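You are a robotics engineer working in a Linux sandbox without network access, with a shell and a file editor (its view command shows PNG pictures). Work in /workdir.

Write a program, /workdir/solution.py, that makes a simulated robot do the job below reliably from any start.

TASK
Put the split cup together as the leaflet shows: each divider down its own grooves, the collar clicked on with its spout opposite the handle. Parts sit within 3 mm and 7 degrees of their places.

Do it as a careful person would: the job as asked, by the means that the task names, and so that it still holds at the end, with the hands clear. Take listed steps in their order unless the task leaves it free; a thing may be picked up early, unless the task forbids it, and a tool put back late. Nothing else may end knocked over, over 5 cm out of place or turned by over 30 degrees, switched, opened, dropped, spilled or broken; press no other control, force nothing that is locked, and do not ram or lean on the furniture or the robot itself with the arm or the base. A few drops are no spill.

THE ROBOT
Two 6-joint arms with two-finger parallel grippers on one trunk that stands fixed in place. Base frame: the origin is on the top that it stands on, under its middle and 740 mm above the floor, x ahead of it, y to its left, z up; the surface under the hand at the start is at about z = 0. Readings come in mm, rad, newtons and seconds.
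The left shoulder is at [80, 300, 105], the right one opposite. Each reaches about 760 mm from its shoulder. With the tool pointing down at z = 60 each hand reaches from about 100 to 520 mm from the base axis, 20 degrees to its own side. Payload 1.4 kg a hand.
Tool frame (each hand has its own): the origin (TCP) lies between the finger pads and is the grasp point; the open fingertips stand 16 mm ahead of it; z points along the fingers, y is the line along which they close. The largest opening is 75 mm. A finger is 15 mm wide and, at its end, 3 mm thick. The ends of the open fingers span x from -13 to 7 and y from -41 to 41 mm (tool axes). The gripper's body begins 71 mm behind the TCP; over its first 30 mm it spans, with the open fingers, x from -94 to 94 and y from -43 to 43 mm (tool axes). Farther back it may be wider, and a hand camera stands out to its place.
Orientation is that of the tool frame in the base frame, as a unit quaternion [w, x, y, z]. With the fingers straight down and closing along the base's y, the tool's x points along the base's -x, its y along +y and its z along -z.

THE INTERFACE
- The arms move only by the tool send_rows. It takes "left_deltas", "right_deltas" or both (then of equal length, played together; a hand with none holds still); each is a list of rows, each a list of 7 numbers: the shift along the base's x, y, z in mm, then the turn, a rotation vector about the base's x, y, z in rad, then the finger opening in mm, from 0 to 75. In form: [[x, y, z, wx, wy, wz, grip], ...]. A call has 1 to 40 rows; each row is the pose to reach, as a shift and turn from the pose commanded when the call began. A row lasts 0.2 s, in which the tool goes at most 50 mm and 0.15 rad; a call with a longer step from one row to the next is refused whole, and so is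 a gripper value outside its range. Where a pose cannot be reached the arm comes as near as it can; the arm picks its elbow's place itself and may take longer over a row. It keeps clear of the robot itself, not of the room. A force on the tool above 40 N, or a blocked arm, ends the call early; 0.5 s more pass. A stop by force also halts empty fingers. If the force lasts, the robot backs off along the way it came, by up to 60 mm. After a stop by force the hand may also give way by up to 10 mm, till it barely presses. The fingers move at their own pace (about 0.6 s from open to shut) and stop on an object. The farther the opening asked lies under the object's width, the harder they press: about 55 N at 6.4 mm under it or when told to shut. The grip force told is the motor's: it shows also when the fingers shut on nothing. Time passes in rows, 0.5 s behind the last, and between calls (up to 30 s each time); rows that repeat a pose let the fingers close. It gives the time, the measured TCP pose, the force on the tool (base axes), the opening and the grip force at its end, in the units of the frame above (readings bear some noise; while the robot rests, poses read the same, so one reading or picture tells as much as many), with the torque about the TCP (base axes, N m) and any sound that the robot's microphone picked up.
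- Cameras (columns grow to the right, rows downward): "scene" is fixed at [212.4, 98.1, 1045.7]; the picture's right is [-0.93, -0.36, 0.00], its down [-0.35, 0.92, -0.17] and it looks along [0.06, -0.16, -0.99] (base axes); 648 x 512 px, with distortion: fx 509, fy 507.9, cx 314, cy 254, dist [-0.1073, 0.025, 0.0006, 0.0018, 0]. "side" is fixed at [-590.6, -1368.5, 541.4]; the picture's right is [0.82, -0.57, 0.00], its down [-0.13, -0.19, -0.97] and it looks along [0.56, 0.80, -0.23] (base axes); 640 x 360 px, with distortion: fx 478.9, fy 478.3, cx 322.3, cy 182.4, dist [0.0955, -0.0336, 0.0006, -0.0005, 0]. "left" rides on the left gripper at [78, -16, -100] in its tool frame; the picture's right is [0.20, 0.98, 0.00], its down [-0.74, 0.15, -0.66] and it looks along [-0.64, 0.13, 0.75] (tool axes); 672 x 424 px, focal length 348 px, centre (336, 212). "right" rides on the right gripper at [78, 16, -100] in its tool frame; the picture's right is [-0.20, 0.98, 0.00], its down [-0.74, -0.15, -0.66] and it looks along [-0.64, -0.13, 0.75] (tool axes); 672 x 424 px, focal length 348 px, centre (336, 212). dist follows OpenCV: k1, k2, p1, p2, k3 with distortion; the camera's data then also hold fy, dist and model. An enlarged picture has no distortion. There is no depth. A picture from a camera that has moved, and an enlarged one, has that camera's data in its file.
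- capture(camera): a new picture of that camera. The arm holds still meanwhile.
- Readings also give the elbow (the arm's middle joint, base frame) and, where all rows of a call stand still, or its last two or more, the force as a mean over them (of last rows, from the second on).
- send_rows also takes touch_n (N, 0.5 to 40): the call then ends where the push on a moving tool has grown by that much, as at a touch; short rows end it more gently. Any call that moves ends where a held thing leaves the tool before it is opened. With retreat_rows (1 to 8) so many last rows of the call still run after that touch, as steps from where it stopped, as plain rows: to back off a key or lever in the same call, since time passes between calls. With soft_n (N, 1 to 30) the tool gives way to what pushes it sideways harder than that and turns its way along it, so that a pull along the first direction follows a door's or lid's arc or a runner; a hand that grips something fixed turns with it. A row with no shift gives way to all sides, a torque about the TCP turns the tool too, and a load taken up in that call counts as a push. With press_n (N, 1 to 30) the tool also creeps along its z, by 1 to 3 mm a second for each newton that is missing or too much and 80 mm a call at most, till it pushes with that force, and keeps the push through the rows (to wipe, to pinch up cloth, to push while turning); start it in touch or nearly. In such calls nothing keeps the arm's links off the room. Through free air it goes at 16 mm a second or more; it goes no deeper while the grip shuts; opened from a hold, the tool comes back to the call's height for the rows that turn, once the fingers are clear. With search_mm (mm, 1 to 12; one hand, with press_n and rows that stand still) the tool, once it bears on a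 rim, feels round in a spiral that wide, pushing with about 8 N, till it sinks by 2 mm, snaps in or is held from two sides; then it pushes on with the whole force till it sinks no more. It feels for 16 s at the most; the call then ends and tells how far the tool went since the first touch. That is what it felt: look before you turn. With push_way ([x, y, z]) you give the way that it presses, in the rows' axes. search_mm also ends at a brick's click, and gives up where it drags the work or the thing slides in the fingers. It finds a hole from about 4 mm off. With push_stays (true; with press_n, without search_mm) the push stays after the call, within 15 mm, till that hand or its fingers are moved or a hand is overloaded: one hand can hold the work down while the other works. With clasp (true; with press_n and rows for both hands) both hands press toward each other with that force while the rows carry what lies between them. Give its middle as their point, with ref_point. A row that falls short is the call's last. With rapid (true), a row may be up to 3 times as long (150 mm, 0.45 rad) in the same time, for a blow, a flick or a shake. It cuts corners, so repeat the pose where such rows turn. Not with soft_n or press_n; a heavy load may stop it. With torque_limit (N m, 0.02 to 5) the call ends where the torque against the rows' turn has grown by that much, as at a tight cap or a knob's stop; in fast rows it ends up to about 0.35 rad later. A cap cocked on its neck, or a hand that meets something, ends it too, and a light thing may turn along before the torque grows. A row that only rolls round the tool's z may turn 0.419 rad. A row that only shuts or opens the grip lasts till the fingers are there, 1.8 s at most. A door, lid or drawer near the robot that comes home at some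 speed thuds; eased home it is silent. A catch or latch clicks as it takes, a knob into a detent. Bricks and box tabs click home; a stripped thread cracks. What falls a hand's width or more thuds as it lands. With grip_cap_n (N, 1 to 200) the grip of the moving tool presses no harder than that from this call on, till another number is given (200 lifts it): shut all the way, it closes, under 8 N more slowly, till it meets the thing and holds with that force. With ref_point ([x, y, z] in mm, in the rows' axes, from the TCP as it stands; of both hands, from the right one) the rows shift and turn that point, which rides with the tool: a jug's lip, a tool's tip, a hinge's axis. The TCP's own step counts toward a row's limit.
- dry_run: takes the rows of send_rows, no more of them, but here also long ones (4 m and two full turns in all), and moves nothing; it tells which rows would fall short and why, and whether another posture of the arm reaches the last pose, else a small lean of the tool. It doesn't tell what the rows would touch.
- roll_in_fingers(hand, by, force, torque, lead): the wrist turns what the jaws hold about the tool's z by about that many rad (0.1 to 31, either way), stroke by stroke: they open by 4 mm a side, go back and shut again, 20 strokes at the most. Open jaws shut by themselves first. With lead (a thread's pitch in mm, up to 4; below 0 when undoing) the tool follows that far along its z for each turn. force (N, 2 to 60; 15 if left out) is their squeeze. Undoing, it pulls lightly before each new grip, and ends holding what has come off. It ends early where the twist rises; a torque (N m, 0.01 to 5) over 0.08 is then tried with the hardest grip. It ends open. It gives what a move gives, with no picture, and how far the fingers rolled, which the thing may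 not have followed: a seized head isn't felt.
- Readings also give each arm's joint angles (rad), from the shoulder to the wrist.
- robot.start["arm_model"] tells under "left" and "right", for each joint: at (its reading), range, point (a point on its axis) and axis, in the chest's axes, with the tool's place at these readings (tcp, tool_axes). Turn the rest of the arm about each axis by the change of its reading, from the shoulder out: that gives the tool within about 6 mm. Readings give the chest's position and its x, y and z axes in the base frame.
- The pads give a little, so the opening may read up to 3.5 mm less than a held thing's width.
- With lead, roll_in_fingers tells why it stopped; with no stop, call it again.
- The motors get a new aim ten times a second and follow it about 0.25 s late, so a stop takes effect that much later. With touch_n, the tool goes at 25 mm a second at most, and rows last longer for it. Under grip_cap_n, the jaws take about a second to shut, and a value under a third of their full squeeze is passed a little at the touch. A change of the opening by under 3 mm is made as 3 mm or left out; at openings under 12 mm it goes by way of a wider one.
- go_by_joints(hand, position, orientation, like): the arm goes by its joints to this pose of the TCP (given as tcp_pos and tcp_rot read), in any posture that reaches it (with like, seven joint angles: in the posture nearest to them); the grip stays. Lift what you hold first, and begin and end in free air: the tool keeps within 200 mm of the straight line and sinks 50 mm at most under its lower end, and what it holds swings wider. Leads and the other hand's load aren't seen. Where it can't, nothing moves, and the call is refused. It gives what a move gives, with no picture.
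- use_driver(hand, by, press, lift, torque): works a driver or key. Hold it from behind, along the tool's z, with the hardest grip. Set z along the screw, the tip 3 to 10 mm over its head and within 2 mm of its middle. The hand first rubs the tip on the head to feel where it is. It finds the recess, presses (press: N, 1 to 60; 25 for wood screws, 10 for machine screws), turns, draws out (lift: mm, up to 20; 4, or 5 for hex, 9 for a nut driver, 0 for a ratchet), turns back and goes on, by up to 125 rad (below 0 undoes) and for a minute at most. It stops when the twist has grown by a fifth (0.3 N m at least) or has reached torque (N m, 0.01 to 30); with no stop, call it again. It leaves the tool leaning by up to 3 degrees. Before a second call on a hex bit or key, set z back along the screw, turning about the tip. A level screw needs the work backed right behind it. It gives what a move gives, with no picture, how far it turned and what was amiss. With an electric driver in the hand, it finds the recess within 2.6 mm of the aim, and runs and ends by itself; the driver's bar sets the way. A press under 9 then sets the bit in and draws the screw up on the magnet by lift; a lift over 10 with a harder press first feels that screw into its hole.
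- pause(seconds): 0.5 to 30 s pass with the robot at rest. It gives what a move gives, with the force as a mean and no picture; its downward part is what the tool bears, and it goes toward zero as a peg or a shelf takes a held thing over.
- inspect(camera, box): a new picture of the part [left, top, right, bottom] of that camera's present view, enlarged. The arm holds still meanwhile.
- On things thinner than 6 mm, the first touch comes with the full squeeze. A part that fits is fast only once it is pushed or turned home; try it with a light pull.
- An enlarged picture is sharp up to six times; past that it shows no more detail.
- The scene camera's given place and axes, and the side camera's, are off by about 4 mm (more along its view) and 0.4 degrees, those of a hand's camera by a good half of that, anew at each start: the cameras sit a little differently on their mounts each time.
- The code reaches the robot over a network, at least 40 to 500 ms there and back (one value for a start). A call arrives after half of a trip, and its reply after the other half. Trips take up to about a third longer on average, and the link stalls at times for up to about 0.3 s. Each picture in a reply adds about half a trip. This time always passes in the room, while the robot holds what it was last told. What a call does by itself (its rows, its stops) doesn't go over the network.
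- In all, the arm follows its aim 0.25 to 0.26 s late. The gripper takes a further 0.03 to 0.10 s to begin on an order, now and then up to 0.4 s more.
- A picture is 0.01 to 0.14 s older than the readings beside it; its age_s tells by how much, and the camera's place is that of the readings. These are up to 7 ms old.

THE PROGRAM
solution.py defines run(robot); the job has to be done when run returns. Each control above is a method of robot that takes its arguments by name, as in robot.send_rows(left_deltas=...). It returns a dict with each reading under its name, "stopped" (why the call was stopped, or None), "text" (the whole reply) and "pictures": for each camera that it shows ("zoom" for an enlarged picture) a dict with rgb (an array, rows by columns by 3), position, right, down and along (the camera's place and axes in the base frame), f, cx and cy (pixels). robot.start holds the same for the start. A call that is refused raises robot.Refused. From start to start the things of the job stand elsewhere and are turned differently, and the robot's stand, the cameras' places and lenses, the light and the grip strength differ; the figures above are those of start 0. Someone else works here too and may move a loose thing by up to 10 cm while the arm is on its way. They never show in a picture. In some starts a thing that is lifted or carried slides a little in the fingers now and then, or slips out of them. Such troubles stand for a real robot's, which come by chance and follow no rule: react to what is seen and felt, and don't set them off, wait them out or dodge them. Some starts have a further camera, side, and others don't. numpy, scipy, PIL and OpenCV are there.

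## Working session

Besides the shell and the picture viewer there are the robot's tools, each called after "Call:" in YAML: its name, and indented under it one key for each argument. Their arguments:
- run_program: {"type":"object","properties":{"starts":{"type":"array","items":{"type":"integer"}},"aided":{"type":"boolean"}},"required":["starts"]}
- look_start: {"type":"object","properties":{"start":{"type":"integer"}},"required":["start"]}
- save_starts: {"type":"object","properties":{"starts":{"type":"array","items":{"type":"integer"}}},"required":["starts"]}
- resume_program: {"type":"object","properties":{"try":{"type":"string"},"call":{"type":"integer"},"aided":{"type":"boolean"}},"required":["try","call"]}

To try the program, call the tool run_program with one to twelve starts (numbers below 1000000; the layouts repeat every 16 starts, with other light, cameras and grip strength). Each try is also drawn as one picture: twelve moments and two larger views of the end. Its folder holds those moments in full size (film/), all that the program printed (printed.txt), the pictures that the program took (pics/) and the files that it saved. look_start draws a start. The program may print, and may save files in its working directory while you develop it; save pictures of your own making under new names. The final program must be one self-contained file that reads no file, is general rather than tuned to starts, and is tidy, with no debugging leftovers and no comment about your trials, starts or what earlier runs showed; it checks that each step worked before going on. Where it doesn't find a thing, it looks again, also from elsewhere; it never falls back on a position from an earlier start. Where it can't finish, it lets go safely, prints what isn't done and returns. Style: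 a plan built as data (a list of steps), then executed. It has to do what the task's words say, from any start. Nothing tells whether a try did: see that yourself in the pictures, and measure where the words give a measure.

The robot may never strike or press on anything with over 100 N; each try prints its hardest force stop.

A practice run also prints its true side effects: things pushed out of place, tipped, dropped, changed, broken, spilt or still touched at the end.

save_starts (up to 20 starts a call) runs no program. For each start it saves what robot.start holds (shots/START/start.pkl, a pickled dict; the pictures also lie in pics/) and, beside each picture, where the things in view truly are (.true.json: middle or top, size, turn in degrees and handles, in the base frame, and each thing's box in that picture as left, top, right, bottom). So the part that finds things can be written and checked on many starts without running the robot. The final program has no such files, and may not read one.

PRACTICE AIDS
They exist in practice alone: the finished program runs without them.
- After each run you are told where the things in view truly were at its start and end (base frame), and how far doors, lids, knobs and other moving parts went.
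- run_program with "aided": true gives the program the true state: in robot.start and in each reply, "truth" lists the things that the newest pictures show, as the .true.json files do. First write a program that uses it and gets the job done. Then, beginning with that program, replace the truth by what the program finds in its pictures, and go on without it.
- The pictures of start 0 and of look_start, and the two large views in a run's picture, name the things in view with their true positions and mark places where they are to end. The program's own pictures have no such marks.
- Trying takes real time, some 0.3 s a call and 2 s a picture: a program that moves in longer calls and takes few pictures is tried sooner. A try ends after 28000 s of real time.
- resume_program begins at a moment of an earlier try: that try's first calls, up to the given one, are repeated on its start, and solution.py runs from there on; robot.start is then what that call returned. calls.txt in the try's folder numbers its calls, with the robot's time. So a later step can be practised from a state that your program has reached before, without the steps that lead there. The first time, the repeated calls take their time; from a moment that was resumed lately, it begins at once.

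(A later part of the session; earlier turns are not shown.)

```bash
cd /workdir && cat src/j_work.py; cat exp/debug.py; cat tools/build.sh tools/resume.sh tools/plan_test.py
```

```text
# ---------------------------------------------------------------- the work

IN_HAND = (0.4, 0.4, 0.4, 0.004, 0.004, 0.004)
UNMOVED = (0.15, 0.15, 0.15, 0.002, 0.002, 0.002)
ATTEMPTS = 6


def flat_on_pads(offset, middle):
    """A part's pose in the hand, turned so that its faces lie flat between the pads."""
    across = np.abs(offset[1, :3]).argmax()
    pivot = apply(offset, middle)
    return pose(pivot, turn(np.cross(offset[:3, across] * np.sign(offset[1, across]), (0, 1, 0)))) @ pose(-pivot) @ offset


class Worker:
    def __init__(self, bench):
        self.bench, self.room, self.planner = bench, bench.room, Planner(bench.room)
        self.watcher = self.way = self.goal = None

    # -- taking and leaving

    def postures(self, arm, hold, rise):
        postures = self.planner.postures(arm, hold, rise)
        if postures is None:
            raise Trouble(f'the {arm.side} arm cannot reach there')
        return postures

    def approach(self, arm, part, grasp):
        """Brings the hand before a grasp, by what its camera shows. A hand that has not looked yet stays farther off."""
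        hold = part.frame @ grasp.frame
        postures = self.postures(arm, hold, LIFT)
        afar = arm.posture(arm.backed(hold, BACK_OFF + 40), postures[0]) if arm.learned_at is None else None
        arm.opening = grasp.opening
        self.bench.move(arm, postures[0] if afar is None else afar, postures)
        for _ in range(4):
            self.bench.look_at(arm, part if part.name in LOOSE else part.ground)
            before = arm.backed(part.frame @ grasp.frame)
            if np.linalg.norm(gap(arm.frame, before)[0]) < 6:
                break
            arm.glide(before)

    @staticmethod
    def hold(arm, part, frame):
        part.put(frame, arm)
        arm.load = apply(part.offset, part.shape.points[::len(part.shape.points) // 70])

    def take(self, arm, part, grasp):
        self.approach(arm, part, grasp)
        for each in self.room.arms:
            each.heard = ''
        hold = part.frame @ grasp.frame
        top = apply(part.carrier.frame, part.carrier.shape.bulk)[:, 2].max() if part.carrier else 0
        lift = max(top + 12 - part.frame[2, 3], LIFT)
        arm.glide(hold @ pose((0, 0, -20)))
        for _ in range(3):
            arm.glide(hold, 7)
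            if np.linalg.norm(gap(arm.frame, hold)[0]) < 2:
                break
        if part.lies and HANDLING[part.name].rescues:
            arm.follow(arm.line(moved(hold, (0, 0, -8)), 2), touch_n=12)
        arm.grip(0)
        if abs(arm.width - grasp.width) > 3.5 or arm.width < 0.5:
            part.put(part.frame, part.carrier if part.stand is None else None)
            arm.grip(grasp.opening)
            arm.glide(arm.backed(arm.frame))
            raise Lost(f'the fingers missed the {part.name}')
        self.hold(arm, part, arm.frame @ flat_on_pads(inv(arm.frame) @ part.frame, part.shape.middle))
        arm.glide(moved(arm.frame, (0, 0, lift)), 6)

    @staticmethod
    def let_go(arm, part, grasp, frame, carrier=None):
        arm.load = arm.load[:0]
        arm.grip(grasp.let_go)
        part.put(frame, carrier)
        arm.glide(arm.backed(arm.frame), 8)

    def set_down(self, arm, part, grasp, spot):
        postures = self.postures(arm, spot @ inv(part.offset), LIFT)
        self.bench.move(arm, postures[-1], postures)
        arm.glide(moved(spot, (0, 0, 12)) @ inv(part.offset), 7)
        arm.follow(arm.line(moved(spot, (0, 0, -5)) @ inv(part.offset), 2), touch_n=12)
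        self.let_go(arm, part, grasp, spot)

    # -- measuring

    def post_watcher(self, arm, part, base, seat, bearing, postures):
        """Sets an arm's camera to watch a seat, if there is room for that beside the other arm's postures."""
        lookout = self.planner.lookout(arm, self.planner.sights(part, base, seat), bearing, postures)
        self.watcher = None if lookout is None else arm
        if self.watcher:
            arm.opening = OPEN
            self.bench.move(arm, lookout)
            self.bench.look_at(arm, base)
        return lookout

    def views_of(self, eyes, part, base):
        """Pictures of a part from these hands, each placed by the thing that the part goes on."""
        for eye in eyes:
            self.bench.look_at(eye, base)
        return [self.bench.picture(eye, apply(part.frame, part.shape.bulk), 18) for eye in eyes]

    def gauge(self, arm, part, base, entered=False):
        """Measures how the held part lies. Once it has entered its seat, only a clearly better pose counts."""
        handling, lens = HANDLING[part.name], self.bench.lens(arm)
        eyes = [self.watcher] if self.watcher else []
        if not eyes or handling.own_look and lens.within(lens.project(apply(base.frame, base.shape.points))).mean() > 0.6:
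            eyes.append(arm)
        views, covers = self.views_of(eyes, part, base), self.bench.covers(part)
        guesses = [arm.frame @ pose((0, 0, PADS), turn((0, angle, 0))) @ pose((0, 0, -PADS)) @ part.offset
                   for angle in (0, -0.08, 0.08, -0.17, 0.17, -0.3, 0.3)]
        spread = np.minimum(handling.play, IN_HAND) if entered or len(views) > 1 else handling.play
        results = []
        for first, other in zip(views, views[::-1]):
            frame, share = sighted(first, part.shape, guesses, 22, spread, covers)
            if other is not first:
                frame, _ = sighted(other, part.shape, [frame], 10, spread, covers)
                frame, share = fit(views, part.shape, frame, handling.play, covers)
            results.append((frame, share))
        if entered:
            frame, share = fit(views, part.shape, part.frame, UNMOVED, covers, FINE)
            results.append((frame, share + 0.08))
        frame, share = max(results, key=lambda result: result[1])
        if share < LEAST_SHARE_HELD:
            raise Trouble(f'the {part.name} cannot be made out in the hand')
        self.hold(arm, part, frame)

    @staticmethod
    def miss(part, seat, height):
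        """How far the part is off its line over the seat, in units of its slack, and how far above a height."""
        handling = HANDLING[part.name]
        off = apply(inv(seat) @ part.frame, handling.guides) - handling.guides
        return np.linalg.norm(off[:, :2] / handling.slack, axis=1).max(), off[:, 2].mean() - height

    def is_seated(self, part, base):
        """Looks whether a part that was let go has sunk to its place, and notes its height if not."""
        seat = inv(base.frame) @ part.frame
        for arm in self.room.arms:
            if self.watcher is None:
                self.post_watcher(arm, part, base, seat, yaw_of(base.frame), self.room.partner(arm).joints)
        if self.watcher is None:
            raise Trouble(f'there is no place from which to see the {part.name}')
        views, covers = self.views_of([self.watcher], part, base), self.bench.covers(part)
        (_, share), *raised = [fit(views, part.shape, moved(part.frame, (0, 0, rise)), IN_HAND, covers, FINE)
                               for rise in (0, *range(5, 36, 3))]
        frame, other = max(raised, key=lambda result: result[1])
        if other > max(share + 0.1, LEAST_SHARE_NEAR) and gap(part.frame, frame)[0][2] > 3:
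            part.put(frame, base)
            return False
        if share < LEAST_SHARE_SEATED:
            part.put(flattened(part.frame) @ LOOKS[part.shape][0].rest)
            raise Lost(f'the {part.name} is not in its place')
        return True

    # -- fitting

    def bring(self, arm, part, base, seat):
        """Carries the held part over its seat, with the other hand's camera watching if there is room for that."""
        handling, partner = HANDLING[part.name], self.room.partner(arm)
        hold = base.frame @ seat @ inv(part.offset)
        postures = self.postures(arm, hold, handling.heights[0])
        lookout = self.post_watcher(partner, part, base, seat, bearing_of(hold), postures)
        if lookout is None and not handling.own_look:
            raise Trouble(f'there is no place from which to watch the {part.name}')
        arrival = arm.posture(moved(base.frame @ seat @ inv(part.offset), (0, 0, handling.heights[0])))
        self.bench.move(arm, arrival, () if self.watcher else postures)
        if self.watcher and not self.room.travel(partner, lookout):
            raise Trouble(f'there is no clear way for the {partner.side} arm')
        self.gauge(arm, part, base)

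    def line_up(self, arm, part, base, seat):
        hover = HANDLING[part.name].heights[1]
        for attempt in range(16):
            arm.ease(base.frame @ seat @ pose((0, 0, hover + 2 * (attempt == 0))) @ inv(part.offset), (0, 0, 15))
            allowed = 1 + 0.04 * attempt
            if self.miss(part, base.frame @ seat, hover)[0] < allowed or attempt == 0:
                self.gauge(arm, part, base)
                if self.miss(part, base.frame @ seat, hover)[0] < allowed:
                    return
        raise Trouble(f'the {part.name} cannot be lined up')

    def lower(self, arm, part, base, seat):
        """Lowers the lined-up part in stages, making up for what the soft arm falls short. Tells whether it entered."""
        *checks, last = HANDLING[part.name].heights[2:]
        for height in (*checks, last):
            above = 0.0
            for _ in range(2):
                arm.follow(arm.line(base.frame @ seat @ pose((0, 0, height - above)) @ inv(part.offset), 3), touch_n=15)
                if height in checks:
                    self.gauge(arm, part, base, entered=True)
                aside, above = self.miss(part, base.frame @ seat, height)
                if not 2.5 < above < (7 if height in checks else 15):
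                    break
            if height in checks and (above > 4.5 or aside > 3):
                return False
        return True

    def draw_out(self, arm, part, seat):
        below = -self.miss(part, seat, HANDLING[part.name].heights[0])[1]
        arm.follow(arm.line(moved(arm.frame, (0, 0, below)), 5))

    def insert(self, arm, part, base, seat):
        """Puts the part in. A camera judges depth worst, so each new go aims a little nearer to it or farther."""
        sight = (base.frame @ seat)[:3, 3] - self.bench.lens(self.watcher or arm).eye
        for depth in (0, 2.5, 0, -2.5):
            aim = moved(seat, depth * unit(sight * (1, 1, 0)) @ base.frame[:3, :3])
            try:
                self.line_up(arm, part, base, aim)
                if self.lower(arm, part, base, aim):
                    return
            except Trouble:
                self.draw_out(arm, part, base.frame @ seat)
                raise
            self.draw_out(arm, part, base.frame @ seat)
            self.gauge(arm, part, base)
        raise Trouble(f'the {part.name} does not go in')

    def fit_part(self, step):
        """Takes a part to its seat, by way of a spot on the table where no one grasp will do."""
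        part, base = self.bench.things[step.part], self.bench.things[step.base]
        for _ in range(6):
            if part.carrier is base and abs(part.offset[2, 3] - step.seat[2, 3]) < 1 and self.is_seated(part, base):
                return
            seats = [base.frame @ step.seat @ upright(0, 0, 0, np.radians(angle)) for angle in HANDLING[part.name].turns]
            held = part.carrier in self.room.arms
            self.way, final = self.planner.onward(part, seats, self.way) if held else self.planner.choose(part, seats)
            _, arm, grasp, target = self.way
            seat = inv(base.frame) @ target
            self.goal = (base, seat) if final else None
            if not held:
                self.take(arm, part, grasp)
            if final:
                self.bring(arm, part, base, seat)
                self.insert(arm, part, base, seat)
                self.let_go(arm, part, grasp, base.frame @ seat, base)
            else:
                self.set_down(arm, part, grasp, target)
                self.bench.survey([part.name])
        raise Trouble(f'the {part.name} does not come to its place')

    def click_on(self, step):
        """Presses on the collar's flange with the open fingertips until it is heard to snap."""
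        part, base = self.bench.things[step.part], self.bench.things[step.base]
        for self.way in self.planner.presses(part)[:3]:
            _, arm, grasp, _ = self.way
            if not self.heard('snap'):
                self.approach(arm, part, grasp)
                arm.glide(moved(part.frame @ grasp.frame, (0, 0, 20)))
                for _ in range(4):
                    arm.ease(moved(part.frame @ grasp.frame, (0, 0, 7)), (0, 0, 12))
                    if np.linalg.norm(gap(arm.frame, part.frame @ grasp.frame)[0][:2]) < 2:
                        break
                arm.follow(arm.line(part.frame @ grasp.frame, 2))
                arm.press((12, 20, 25, 29, 33))
                arm.glide(arm.relaxed(moved(arm.frame, (0, 0, 30))))
        if not self.heard('snap'):
            raise Trouble(f'the {part.name} does not click on')
        part.put(base.frame @ step.seat, base)

    def heard(self, sound):
        return any(sound in arm.heard for arm in self.room.arms)

    # -- going through the plan

    def note_fall(self, arm, part):
        """Takes a part that left the fingers to be in its seat if it was over that, or else on the table below."""
        arm.load = arm.load[:0]
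        base, seat = self.goal or (None, None)
        if base and np.linalg.norm(gap(part.frame, base.frame @ seat)[0][:2]) < 6:
            part.put(base.frame @ seat, base)
        else:
            part.put(flattened(part.frame) @ LOOKS[part.shape][0].rest)

    def regroup(self):
        """Gets the arms out of the way and finds the loose things anew."""
        self.watcher, things = None, self.bench.things.values()
        for part, arm in [(part, part.carrier) for part in things if part.carrier in self.room.arms]:
            if arm.width < 0.5:
                self.note_fall(arm, part)
            else:
                self.hold(arm, part, arm.frame @ inv(self.way.grasp.frame))
        self.bench.survey([thing.name for thing in things if thing.carrier is None and thing.name not in FIXED])
        for arm in self.room.arms:
            arm.learned_at = None

    def carry_out(self, step):
        for attempt in range(ATTEMPTS):
            try:
                if attempt:
                    self.regroup()
                return step.action(self, step)
            except Trouble as trouble:
                if attempt == ATTEMPTS - 1:
                    raise
                print(f'Trying again: {trouble}.')
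                if self.way and not isinstance(trouble, (Lost, Dropped)):
                    self.planner.setbacks[self.bench.things[step.part], self.way.arm, self.way.grasp.name] += 1

    def finish(self):
        """Puts down what is still held and parks both arms, as far as that can be done safely."""
        for arm in self.room.arms:
            try:
                for part in self.bench.things.values():
                    if part.carrier is arm:
                        self.set_down(arm, part, self.way.grasp, self.planner.place_for(part, self.way))
                self.bench.park(arm)
            except (Trouble, self.bench.robot.Refused) as trouble:
                print(f'The {arm.side} arm stays where it is: {trouble}.')


Step = namedtuple('Step', 'action part base seat')
FLOOR = 5.2
PLAN = [
    Step(Worker.fit_part, 'purple divider', 'cup', pose((0, 0, FLOOR))),
    Step(Worker.fit_part, 'first teal divider', 'cup', pose((0, GROOVE_PITCH, FLOOR))),
    Step(Worker.fit_part, 'second teal divider', 'cup', pose((0, -GROOVE_PITCH, FLOOR))),
    Step(Worker.fit_part, 'first pink divider', 'cup', pose((0, 2 * GROOVE_PITCH, FLOOR))),
    Step(Worker.fit_part, 'second pink divider', 'cup', pose((0, -2 * GROOVE_PITCH, FLOOR))),
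    Step(Worker.fit_part, 'handle', 'cup', pose((-82.75, 0, 18.8))),
    Step(Worker.fit_part, 'collar', 'cup', pose((0, 0, 86.2))),
    Step(Worker.click_on, 'collar', 'cup', pose((0, 0, 84.9))),
    Step(Worker.fit_part, 'comb', 'collar', pose((62, 0, 14))),
]


def run(robot):
    worker, to_do = Worker(Bench(robot)), list(PLAN)
    try:
        worker.bench.take_stock()
        while to_do:
            worker.carry_out(to_do[0])
            to_do.pop(0)
    except (Trouble, robot.Refused) as trouble:
        print(f'Stopped: {trouble}. Not done: ' + ', '.join(dict.fromkeys(step.part for step in to_do)) + '.')
    worker.finish()


# ================================================================ DEBUG (not part of the final file)
import pickle, time, traceback
np.set_printoptions(precision=1, suppress=True, linewidth=200)
import builtins
_log = open('log.txt', 'w')
def print(*a, file=None, **k): builtins.print(*a, file=_log, flush=True, **k)
DBG = dict(n=0, truth={}, rec=[], calls=0, t0=time.time())
def _show(T): return f"{T[:3,3]} y{np.degrees(yaw_of(T)):.1f} t{np.degrees([T[0,2],T[1,2]])}"
def _draw(view, items):
    im = view.rgb[:, :, ::-1].copy()
    for k, (sh, T, cov) in enumerate(items):
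        _, px, n = outline(view, sh, T, cov)
        for p in px[::2]:
            cv2.circle(im, tuple((p * 16).astype(int)), 10, [(0, 255, 255), (0, 255, 0), (255, 0, 255)][k % 3], -1, cv2.LINE_AA, 4)
    return im
class _Robot:
    Refused = None
    def __init__(s, r): s.r = r; s.start = r.start; s.Refused = r.Refused
    def __getattr__(s, name):
        f = getattr(s.r, name)
        def g(**kw):
            rep = f(**kw); DBG['calls'] += 1
            if name == 'send_rows' and (rep['stopped'] or 'reach' in rep['text'] or rep.get('heard')):
                print(f"   #{DBG['calls']} !!", ' / '.join(l for l in rep['text'].split('\n') if not l.startswith(('left', 'right', 'chest', 'clock', 'stops so')))[:200])
            if name == 'dry_run' and 'short' in rep['text']: print('   dry:', rep['text'][:200])
            if 'truth' in rep: DBG['truth'] = rep['truth']
            return rep
        return g
def _wrap(cls, name, after):
    f = getattr(cls, name)
    def g(self, *a, **k):
        try: r = f(self, *a, **k)
        except Trouble as e:
            after(self, e, *a, **k); raise
        after(self, r, *a, **k); return r
    setattr(cls, name, g)
_last = {}
def _spy(name):
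    f = globals()[name]
    def g(view, shape, *a, **k):
        r = f(view, shape, *a, **k); _last['fit'] = (view, shape, r); return r
    globals()[name] = g
for _n in ('fit', 'sighted', 'standing'): _spy(_n)
def _pic(self, r, arm, *a, **k):
    r.call = DBG['calls']
_wrap(Bench, 'picture', _pic)
def _find(self, r, name, view, arm=None):
    t = self.things[name]; print(f"#{DBG['calls']} find {name} {r} last share {_last['fit'][2][1]:.2f}", _show(t.frame) if r else '')
_wrap(Bench, 'find', _find)
_wrap(Bench, 'read_rack', lambda s, r, *a: print('rack:', [(t.name[:9], int(t.offset[1, 3]), round(float(np.degrees(t.offset[1, 2])), 1)) for t in s.things.values() if t.carrier is s.things['rack']]))
_tb = Bench.take_bearings
def _take_bearings(self, arm, thing, view):
    f0, t0, still = arm.frame, thing.frame, arm.way_since_learning() < .005
    try: _tb(self, arm, thing, view)
    finally:
        d, w = gap(t0, thing.frame) if still else gap(f0, arm.frame)
        if not still: view.frame = arm.frame @ inv(f0) @ view.frame
        if not still or np.abs(d).max() > 0.5 or _last['fit'][2][1] < 0.6: print(f"  #{view.call} {arm.side} sees {thing.name} share {_last['fit'][2][1]:.2f} {'thing moved' if still else 'hand off'} {d} {np.degrees(w)}")
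        view.items = [(self.whole(thing), thing.frame, self.covers(thing))]
        cv2.imwrite(f'o{view.call:03d}.jpg', _draw(view, view.items))
        DBG['rec'].append(dict(kind='bearings', call=view.call, side=arm.side, thing=thing.name, frame=thing.frame, view=view.frame, read=arm.read, true=arm.frame, joints=arm.joints))
Bench.take_bearings = _take_bearings
_wrap(Worker, 'views_of', lambda s, r, *a: _last.update(views=r))
def _gh(self, r, arm, part, base, *a, **k):
    if isinstance(r, Lost): return
    views = _last['views']
    print(f"  held {part.name[:10]} x{len(views)} share {_last['fit'][2][1]:.2f} tool-in-part {inv(part.offset)[:3,3]} pitch {np.degrees(np.arccos(-inv(part.offset)[2,2])):.1f} w {arm.width} F {arm.force} REL {_show(inv(base.frame)@part.frame)}", _true_rel(part, base))
    for v in views:
        cv2.imwrite(f'o{v.call:03d}.jpg', _draw(v, getattr(v, 'items', []) + [(part.shape, part.frame if not isinstance(r, Exception) else _last['fit'][2][0], self.bench.covers(part))]))
    DBG['rec'].append(dict(kind='held', calls=[v.call for v in views], part=part.name, frame=part.frame, views=[v.frame for v in views], hand=arm.frame, width=arm.width, side=arm.side, things={n: t.frame for n, t in self.bench.things.items() if t.offset is not None}))
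_wrap(Worker, 'gauge', _gh)
def _cs(self, r, part, base):
    if isinstance(r, Exception): print('  SEATED', part.name, r)
    else:
        v = _last['views'][0]; F, sh = fit([v], part.shape, part.frame, IN_HAND, self.bench.covers(part), FINE)
        print('  SEATED', part.name, r, gap(part.frame, F)[0], f'{sh:.2f}', _true_rel(part, base))
        cv2.imwrite(f'o{v.call:03d}.jpg', _draw(v, [(part.shape, F, self.bench.covers(part))]))
        DBG['rec'].append(dict(kind='seated', calls=[v.call], part=part.name, views=[v.frame], hands=[(a.frame, a.width) for a in self.room.arms], things={n: t.frame for n, t in self.bench.things.items() if t.offset is not None}))
_wrap(Worker, 'is_seated', _cs)
_press = Arm.press
def _press2(self, *a, **k):
    send = self.send; f0 = self.read; log = []
    def spy(aims, **kw):
        r = send(aims, **kw); log.append(f"{gap(f0, self.read)[0]} F{self.force}"); return r
    self.send = spy
    try: r = _press(self, *a, **k)
    finally: del self.send
    print('  press', self.side, 'snap' in self.heard, *log, sep='\n      '); return r
Arm.press = _press2
def _true_rel(part, base):
    T = DBG['truth']; T = T.get('things', []) if isinstance(T, dict) else T
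    if not T: return ''
    def best(th):
        c = apply(th.frame, th.shape.middle); key = th.name.split()[-1]
        L = [t for t in T if key == t['name'].split()[-1]]
        return (min(L, key=lambda t: np.linalg.norm(t['centre'] - c)), c) if L else (None, c)
    (p, cp), (b, cb) = best(part), best(base)
    if p is None or b is None: return ''
    return f"ERR {cp - cb - np.array(p['centre']) + b['centre']} yaw {np.degrees(wrap(2*(yaw_of(part.frame)-yaw_of(base.frame)-np.radians(p['yaw']-b['yaw'])))/2):.1f} tilts {p['tilt']},{b['tilt']}"
_miss = Worker.miss
def _miss2(part, seat, h):
    r = _miss(part, seat, h); print(f"    #{DBG['calls']} at {h}: aside {r[0]:.1f} above {r[1]:.1f} {(inv(seat)@part.frame)[:2,3]}"); return r
Worker.miss = staticmethod(_miss2)
_wrap(Room, 'travel', lambda s, r, arm, end: print(f"  #{DBG['calls']} travel {arm.side} -> {arm.frame[:3,3]} off {gap(arm.read, arm.tools(end)[0])[0]} {'' if r is True else r or 'no clear way'}"))
for _n in ('choose', 'onward'): _wrap(Planner, _n, lambda s, r, part, *a: print(f"#{DBG['calls']} t={time.time()-DBG['t0']:.0f} CHOOSE {part.name}:", r if isinstance(r, Exception) else f"{r[0].arm.side} lee {r[0].leeway:.0f} w {r[0].grasp.width} pitch {np.degrees(np.arccos(-r[0].grasp.frame[2,2])):.0f} bearing {np.degrees(bearing_of(r[0].grasp.frame)):.0f} final {r[1]} to {_show(r[0].frame)}"))
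def _snap(worker, k):
    b = worker.bench; st = dict(b.robot.start)
    st['pictures'] = {n: {**p, 'rgb': p['rgb'].shape} for n, p in st['pictures'].items()}; st.pop('truth', None)
    key = lambda c: None if c is None else c.name if isinstance(c, Thing) else b.arms.index(c)
    pickle.dump(dict(start=st, step=k, calls=DBG['calls'], things={n: (key(t.carrier), t.offset) for n, t in b.things.items()},
        arms=[{n: v for n, v in vars(a).items() if n not in ('robot', 'camera')} for a in b.arms]), open(f"state_{k}_{DBG['calls']}.pkl", 'wb'))
def _hook(k, step):
    def action(worker, st):
        _snap(worker, k); print(f"#{DBG['calls']} ===== STEP {k} {step.action.__name__} {step.part}"); step.action(worker, st)
    return step._replace(action=action)
PLAN[:] = [_hook(k, st) for k, st in enumerate(PLAN)]
RESUME = None
def _resume(robot):
    import base64; S = pickle.loads(base64.b64decode(RESUME))
    for p in S['start']['pictures'].values(): p['rgb'] = np.zeros(p['rgb'], np.uint8)
    robot.start = S['start']; DBG['calls'] = S['calls']; del PLAN[:S['step']]
    def restore(b, *a):
        for n, (c, o) in S['things'].items():
            b.things[n].offset = None if o is None else squared(o); b.things[n].carrier = None if c is None else b.things[c] if isinstance(c, str) else b.arms[c]
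        for arm, d in zip(b.arms, S['arms']): vars(arm).update({k: v for k, v in d.items() if k != 'limits'})
        for t in b.things.values():
            if t.carrier and t.carrier.name in FIXED: t.stand = t.frame, t.carrier
        AFTER_RESTORE(b)
    Bench.take_stock = restore
AFTER_RESTORE = lambda b: None
_run = run
def run(robot):
    robot = _Robot(robot)
    if RESUME: _resume(robot)
    try: _run(robot)
    except Exception: traceback.print_exc(file=_log); builtins.print(traceback.format_exc()[-150:])
    print(f"END calls {DBG['calls']} t={time.time()-DBG['t0']:.0f}")
    pickle.dump(DBG['rec'], open('rec.pkl', 'wb'))
cd /workdir; cat src/[a-z]_*.py > solution.py
for f in "$@"; do cat exp/$f.py >> solution.py; done
python3 -c "exec(open('solution.py').read())"
# usage: sh tools/resume.sh runs/NNN_startX STEP [exp files]  -> builds solution.py with the state embedded; prints the call number
cd /workdir; r=$1; k=$2; shift; shift; sh tools/build.sh debug "$@"
f=$(ls $r/state_${k}_*.pkl | head -1); echo "RESUME = '$(base64 -w0 $f)'" >> solution.py; echo $f
exec(open('/workdir/tools/dev.py').read())
import sys
for n in map(int,sys.argv[1:]):
    b=fake_bench(n);w=Planner(b.room);print('start',n)
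    for st in PLAN:
        part,base=b.things[st.part],b.things[st.base];t0=time.time()
        if st.action is Worker.click_on:
            if n<2: print('   press',[f'{x.arm.side[0]}{x.leeway:.0f} p{np.degrees(np.arccos(-x.grasp.frame[2,2])):.0f} {x.grasp.frame[:2,3].round()}' for x in w.presses(part)],f'{time.time()-t0:.1f}s')
            continue
        seats=[base.frame@st.seat@upright(0,0,0,np.radians(a)) for a in HANDLING[part.name].turns]
        o=''
        try:
            for k in range(3):
                (lee,arm,G,tg),fin=w.choose(part,seats);g=G.frame;o+=f' [{lee:.0f}] w{G.width}'
                o+=f" {arm.side} p{np.degrees(np.arccos(-g[2,2])):.0f} b{np.degrees(yaw_of(g@pose(axes=DOWN))):.0f} "+('' if fin else f"{tg[:2,3].round()} {np.degrees(yaw_of(tg)):.0f} ;")
                part.put(tg,base if fin else None)
                if fin: break
            H=HANDLING[part.name];ob=b.room.partner(arm)
            S=w.sights(part,base,inv(base.frame)@tg);po=w.postures(arm,tg@g,H.heights[0]);q=w.lookout(ob,S,bearing_of(tg@g),po)
            if q is not None: c=ob.tools(q)[0]@ob.mount;sg=S.mean(0)-c[:3,3];o+=f" eye {c[:3,3].round()} d{np.linalg.norm(sg):.0f} az{np.degrees(wrap(np.arctan2(sg[1],sg[0])-bearing_of(tg@g))):.0f} m{w.merits(ob,q[None],S,bearing_of(tg@g),po)[0]:.0f} {'stay' if q is ob.joints else ''}";ob.joints=q
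        except Trouble as e: o+=str(e);part.put(seats[0],base)
        if n<2 or 'divider' not in st.part and (st.part!='comb' or n==6): print('  ',st.part,o,f'{time.time()-t0:.1f}s')
```

```bash
cd /workdir && cp -r src src_ctx5 && sh tools/build.sh debug && cat tools/dev.py | head -80 && (python3 tools/plan_test.py 0 1 2 3 4 5 6 7 > /tmp/p1.txt 2>&1 & python3 tools/plan_test.py 8 9 10 11 12 13 14 15 > /tmp/p2.txt 2>&1; wait) ; cat /tmp/p1.txt /tmp/p2.txt
```

```text
import glob,json,pickle,os,time
for f in sorted(glob.glob('/workdir/src/[a-z]_*.py')): exec(compile(open(f).read(),f,'exec'))
np.set_printoptions(precision=2,suppress=True,linewidth=200)
def loadpic(f):
    f=f[:-4] if f.endswith('.png') else f
    d=json.load(open(f+'.json')); d['rgb']=cv2.imread(f+'.png')[:,:,::-1].copy(); return d
def V(f): return View(loadpic(f))
def draw(view,items,s=1,crop=None,covers=(),gamma=1):
    im=view.rgb[:,:,::-1].copy()
    if gamma!=1: im=(255*(im/255.)**gamma).astype(np.uint8)
    im=cv2.resize(im,None,fx=s,fy=s,interpolation=cv2.INTER_CUBIC)
    cols=[(0,255,255),(255,0,255),(0,255,0),(255,255,0),(0,0,255)]
    for k,(sh,T) in enumerate(items):
        _,px,n=outline(view,sh,T,covers)
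        for p,m in zip((px+.5)*s-.5,n):
            t=np.array([m[1],-m[0]])*1.2
            cv2.line(im,tuple(((p-t)*16).astype(int)),tuple(((p+t)*16).astype(int)),cols[k%5],1,cv2.LINE_AA,4)
    if crop is not None: im=im[int(crop[1]*s):int(crop[3]*s),int(crop[0]*s):int(crop[2]*s)]
    return im
def grid(ims,out,cols=2):
    h=max(i.shape[0] for i in ims);w=max(i.shape[1] for i in ims);r=(len(ims)+cols-1)//cols
    M=np.zeros((h*r,w*cols,3),np.uint8)
    for k,i in enumerate(ims): M[k//cols*h:k//cols*h+i.shape[0],k%cols*w:k%cols*w+i.shape[1]]=i
    cv2.imwrite(out,M)
def show(T): return f"{T[:3,3]} yaw {np.degrees(yaw_of(T)):.2f} tilt {np.degrees([T[0,2],T[1,2]])}"
def locate(view,shape,T,reach=30,rolls=(-6,-3,0,3,6),spread=(10,10,10,.06,.06,.06),covers=()):
    m=apply(T,shape.middle)
    res=search(view,shape,[rolled(view,T,m,np.radians(a)) for a in rolls],reach,covers)
    out=[fit([view],shape,swung(view,f,a,b),spread,covers) for s,f,a,b in res]
    return max(out,key=lambda o:o[1])
def shapefit(build,P,free,groups,blur=(1,.5,.3,.2),spacing=2.0,covers=lambda g:(),psig=1.0,plain=False):
    """build(P)->(pieces,lines,fillers); groups: list of [views,T]"""
    P=dict(P);P0=dict(P)
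    for width in blur:
        pcs,lines,fil=build(P); sh=Shape(pcs,lines,fil,spacing)
        def verts(Q):
            a,b,_=build(Q); return np.vstack([*a,*b])
        V0=verts(P); E=[];o=0
        for pc in pcs:
            pc=np.asarray(pc,float)
            for e in hull_edges(pc): E.append([o+np.abs(pc-x).sum(1).argmin() for x in e])
            o+=len(pc)
        for l in lines:
            E+=[[o+k,o+k+1] for k in range(len(l)-1)];o+=len(l)
        E=np.array(E);A=V0[E[:,0]];D=V0[E[:,1]]-A
        t=(((sh.points[:,None]-A)*D).sum(2)/np.maximum((D*D).sum(1),1e-9)).clip(0,1)
        k=np.linalg.norm(A+t[...,None]*D-sh.points[:,None],axis=2).argmin(1);t=t[np.arange(len(k)),k][:,None]
        dV=np.array([(verts({**P,n:P[n]+.01})-V0)*100 for n in free]); dP=dV[:,E[k,0]]*(1-t)+dV[:,E[k,1]]*t
        F=[]
        for gi,g in enumerate(groups):
            for v in g[0]:
                seen,px,n=outline(v,sh,g[1],covers(g))
                if len(seen)<8: continue
                sg=max(width*v.scale(apply(g[1],sh.middle)),.7); pr=profiles(v,px,n,int(3*sg+4));of_,st_=edges_across(pr);fs=filled_sides(v,sh,g[1],seen);F.append((gi,v,seen,px,n,sg,of_,st_*(paint_match(pr,*fs)*(fs[0]^fs[1])[:,None] if plain else 1)))
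        x=np.zeros(len(free));N=len(free)+6*len(groups)
        for it in range(10):
            H=np.eye(N)*1e-2;b=np.zeros(N);H[:len(free),:len(free)]+=np.eye(len(free))/psig**2
            b[:len(free)]=(np.array([P0[n]-P[n] for n in free])-x)/psig**2;sc=[]
            pts=sh.points+np.tensordot(x,dP,1)
            for gi,v,seen,px,n,sg,off,st in F:
                T=groups[gi][1];X=apply(T,pts[seen]);now=v.project(X);m=apply(T,sh.middle)
                ms=off-((now-px)*n).sum(1)[:,None];w=st*np.exp(-.5*(ms/sg)**2);tot=w.sum(1);tr=tot/(tot+.1);miss=(w*ms).sum(1)/np.maximum(tot,1e-9)
                r=np.stack([((v.project(X+.01*a)-now)*n).sum(1)*100 for a in np.eye(3)],1)
                J=np.zeros((len(seen),N));J[:,:len(free)]=((dP[:,seen]@T[:3,:3].T)*r).sum(2).T
                J[:,len(free)+6*gi:len(free)+6*gi+6]=np.c_[r,np.cross(X-m,r)]
                W=J*(tr/(2*sg*sg))[:,None];H+=W.T@J;b+=W.T@miss;sc.append(tr.mean())
            for gi,g in enumerate(groups):
                if len(g)>2 and g[2] is not None:
                    i=len(free)+6*gi;H[i:i+6,i:i+6]+=np.diag(1/np.square(g[2]))*30
            s=np.linalg.solve(H,b);x+=s[:len(free)]
            for gi,g in enumerate(groups):
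                d=s[len(free)+6*gi:][:6];m=apply(g[1],sh.middle);g[1]=pose(m+d[:3],turn(d[3:]))@pose(-m)@g[1]
        for n,d in zip(free,x):P[n]+=d
    sd=np.sqrt(np.diag(np.linalg.inv(H)))
    print(' '.join(f"{n}={P[n]:.2f}({s:.2f})" for n,s in zip(free,sd)));print(np.array(sc))
    return P
def ray(v,px):
    f=(np.array(px,float)-v.centre)/v.focal; return v.eye,unit(v.frame[:3,:3]@np.r_[f,1])
def tri(rays):
    A=sum(np.eye(3)-np.outer(d,d) for o,d in rays);b=sum((np.eye(3)-np.outer(d,d))@o for o,d in rays)
start 0
   purple divider  [11] w3 left p45 b0  eye [ 171. -231.  278.] d298 az135 m110  1.5s
   first teal divider  [11] w3 left p45 b0  eye [ 171. -231.  278.] d301 az134 m110 stay 1.2s
   second teal divider  [11] w3 left p45 b0  eye [ 171. -231.  278.] d292 az136 m105 stay 1.3s
   first pink divider  [11] w3 left p45 b0  eye [ 171. -231.  278.] d308 az133 m110 stay 1.3s
   second pink divider  [11] w3 left p45 b0  eye [  87. -170.  292.] d323 az115 m110  1.4s
   handle  [11] w18 right p15 b180 [210.  40.] -60 ; [11] w18 left p15 b0  eye [ 140. -156.  278.] d305 az124 m113  2.0s
   collar  [11] w46 right p12 b180  eye [124.  59. 281.] d322 az-122 m112  1.0s
   press ['r11 p20 [-14.  24.]', 'r11 p20 [-24.  14.]', 'l11 p30 [25.  0.]', 'r11 p20 [-28.   0.]', 'l11 p30 [ 0. 25.]', 'r11 p20 [-24. -14.]'] 0.5s
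   comb  [11] w5 right p12 b90  eye [124.  59. 281.] d316 az-37 m102 stay 1.2s
start 1
   purple divider  [11] w3 left p52 b0  eye [  71. -221.  296.] d351 az58 m109  1.1s
   first teal divider  [11] w3 left p52 b0  eye [  71. -221.  296.] d357 az58 m105 stay 1.0s
   second teal divider  [11] w3 left p52 b0  eye [  71. -221.  296.] d345 az56 m96 stay 1.1s
   first pink divider  [11] w3 left p45 b0  eye [  71. -221.  296.] d362 az59 m106 stay 1.0s
   second pink divider  [11] w3 left p52 b0  eye [  42. -237.  228.] d333 az58 m106  1.2s
   handle  [11] w18 right p0 b180 [ 214. -123.] -70 ; [11] w18 left p30 b0  eye [  58. -203.  297.] d348 az60 m110  2.5s
   collar  [10] w13 right p38 b-145 [ 342. -403.] 70 ; [11] w46 right p12 b0  eye [365. 105. 314.] d358 az-46 m104  3.5s
   press ['r11 p20 [ 0. 28.]', 'r11 p20 [-14.  24.]', 'r11 p20 [28.  0.]', 'r11 p20 [-24.  14.]', 'r6 p12 [-30.   0.]'] 0.5s
   comb  [11] w5 right p12 b-90  eye [365. 105. 314.] d355 az-132 m106 stay 1.2s
start 2
   handle  [9] w18 right p15 b0 [253.  70.] -20 ; [11] w18 left p15 b0  eye [ 140. -151.  276.] d302 az123 m112  2.4s
   collar  [11] w46 right p0 b0 [ 189. -147.] -70 ; [11] w46 left p36 b0  eye [ 114. -218.  297.] d344 az123 m111  8.2s
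start 3
   handle  [11] w18 right p0 b0 [253.  70.] -50 ; [11] w18 left p15 b0  eye [ 152. -151.  272.] d292 az125 m113  1.9s
   collar  [11] w46 right p12 b180  eye [124.  59. 281.] d322 az-122 m113  1.0s
start 4
   handle  [9] w18 right p45 b180 [163.  18.] -70 ; [11] w18 left p15 b0  eye [ 140. -150.  276.] d302 az123 m112  1.6s
   collar  [11] w46 right p12 b180  eye [130.  57. 309.] d336 az-122 m110  1.0s
start 5
   handle  [11] w18 right p15 b0 [210.  40.] -30 ; [11] w18 left p15 b0  eye [ 140. -151.  276.] d302 az123 m112  2.5s
   collar  [11] w46 right p12 b180  eye [124.  59. 281.] d322 az-121 m113  1.0s
start 6
   handle  [11] w18 right p15 b0 [ 214. -123.] -40 ; [11] w18 left p30 b0  eye [  28. -247.  255.] d361 az66 m101 stay 3.9s
   collar  [9] w46 right p0 b180  eye [353. 117. 286.] d350 az137 m105  0.9s
   comb  [11] w5 right p12 b-90  eye [353. 117. 286.] d352 az-130 m105 stay 1.1s
start 7
   handle  [11] w18 left p45 b0  eye [ 153. -135.  278.] d289 az121 m114  1.0s
   collar  [11] w46 right p24 b0 [ 410. -300.] -90 ; [11] w46 right p12 b180  eye [109.  68. 297.] d346 az-121 m111  6.1s
start 8
   handle  [11] w18 right p0 b180 [210.  40.] -60 ; [11] w18 left p15 b0  eye [ 144. -216.  287.] d339 az135 m105 stay 1.8s
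   collar  [11] w46 right p12 b0 [ 410. -300.] -120 ; [11] w46 right p12 b180  eye [124.  59. 281.] d322 az-122 m113  7.9s
start 9
   handle  [11] w18 right p0 b0 [210.  40.] -30 ; [11] w18 left p15 b0  eye [ 143. -217.  287.] d340 az135 m105 stay 3.4s
   collar  [11] w46 right p0 b180 [ 410. -300.] -180 ; [11] w46 right p12 b180  eye [124.  59. 281.] d322 az-122 m112  6.5s
start 10
   handle  [11] w18 left p30 b0  eye [ 121. -216.  286.] d353 az132 m106 stay 1.2s
   collar  [11] w46 right p12 b180  eye [124.  59. 281.] d322 az-122 m113  1.3s
start 11
   handle  [11] w18 right p0 b180 [ 214. -123.] -70 ; [11] w18 left p30 b0  eye [  29. -202.  272.] d357 az59 m105 stay 2.8s
   collar  [11] w46 right p36 b0  eye [364. 127. 237.] d333 az-45 m104  0.9s
start 12
   handle  [11] w18 right p0 b180 [210.  40.] -60 ; [11] w18 left p15 b0  eye [ 136. -151.  284.] d310 az122 m113  1.8s
   collar  [11] w46 right p0 b0 [ 410. -300.] -120 ; [11] w46 right p12 b180  eye [124.  59. 281.] d322 az-122 m112  7.7s
start 13
   handle  [11] w18 right p15 b180 [210.  40.] -60 ; [11] w18 left p15 b0  eye [ 143. -217.  287.] d340 az135 m105 stay 1.7s
   collar  [11] w46 right p12 b180  eye [107.  40. 292.] d333 az-116 m110  0.8s
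start 14
   handle  [11] w18 right p0 b180 [210.  40.] -60 ; [11] w18 left p15 b0  eye [  96. -205.  287.] d363 az127 m106 stay 1.8s
   collar  [11] w46 right p0 b0 [ 410. -300.] -120 ; [11] w46 right p12 b180  eye [107.  40. 292.] d334 az-116 m110  7.1s
start 15
   handle  [11] w18 right p0 b180 [210.  40.] -60 ; [11] w18 left p15 b0  eye [ 107. -209.  298.] d364 az129 m106 stay 1.3s
   collar  [11] w46 right p12 b180  eye [124.  59. 281.] d322 az-122 m113  0.7s
```

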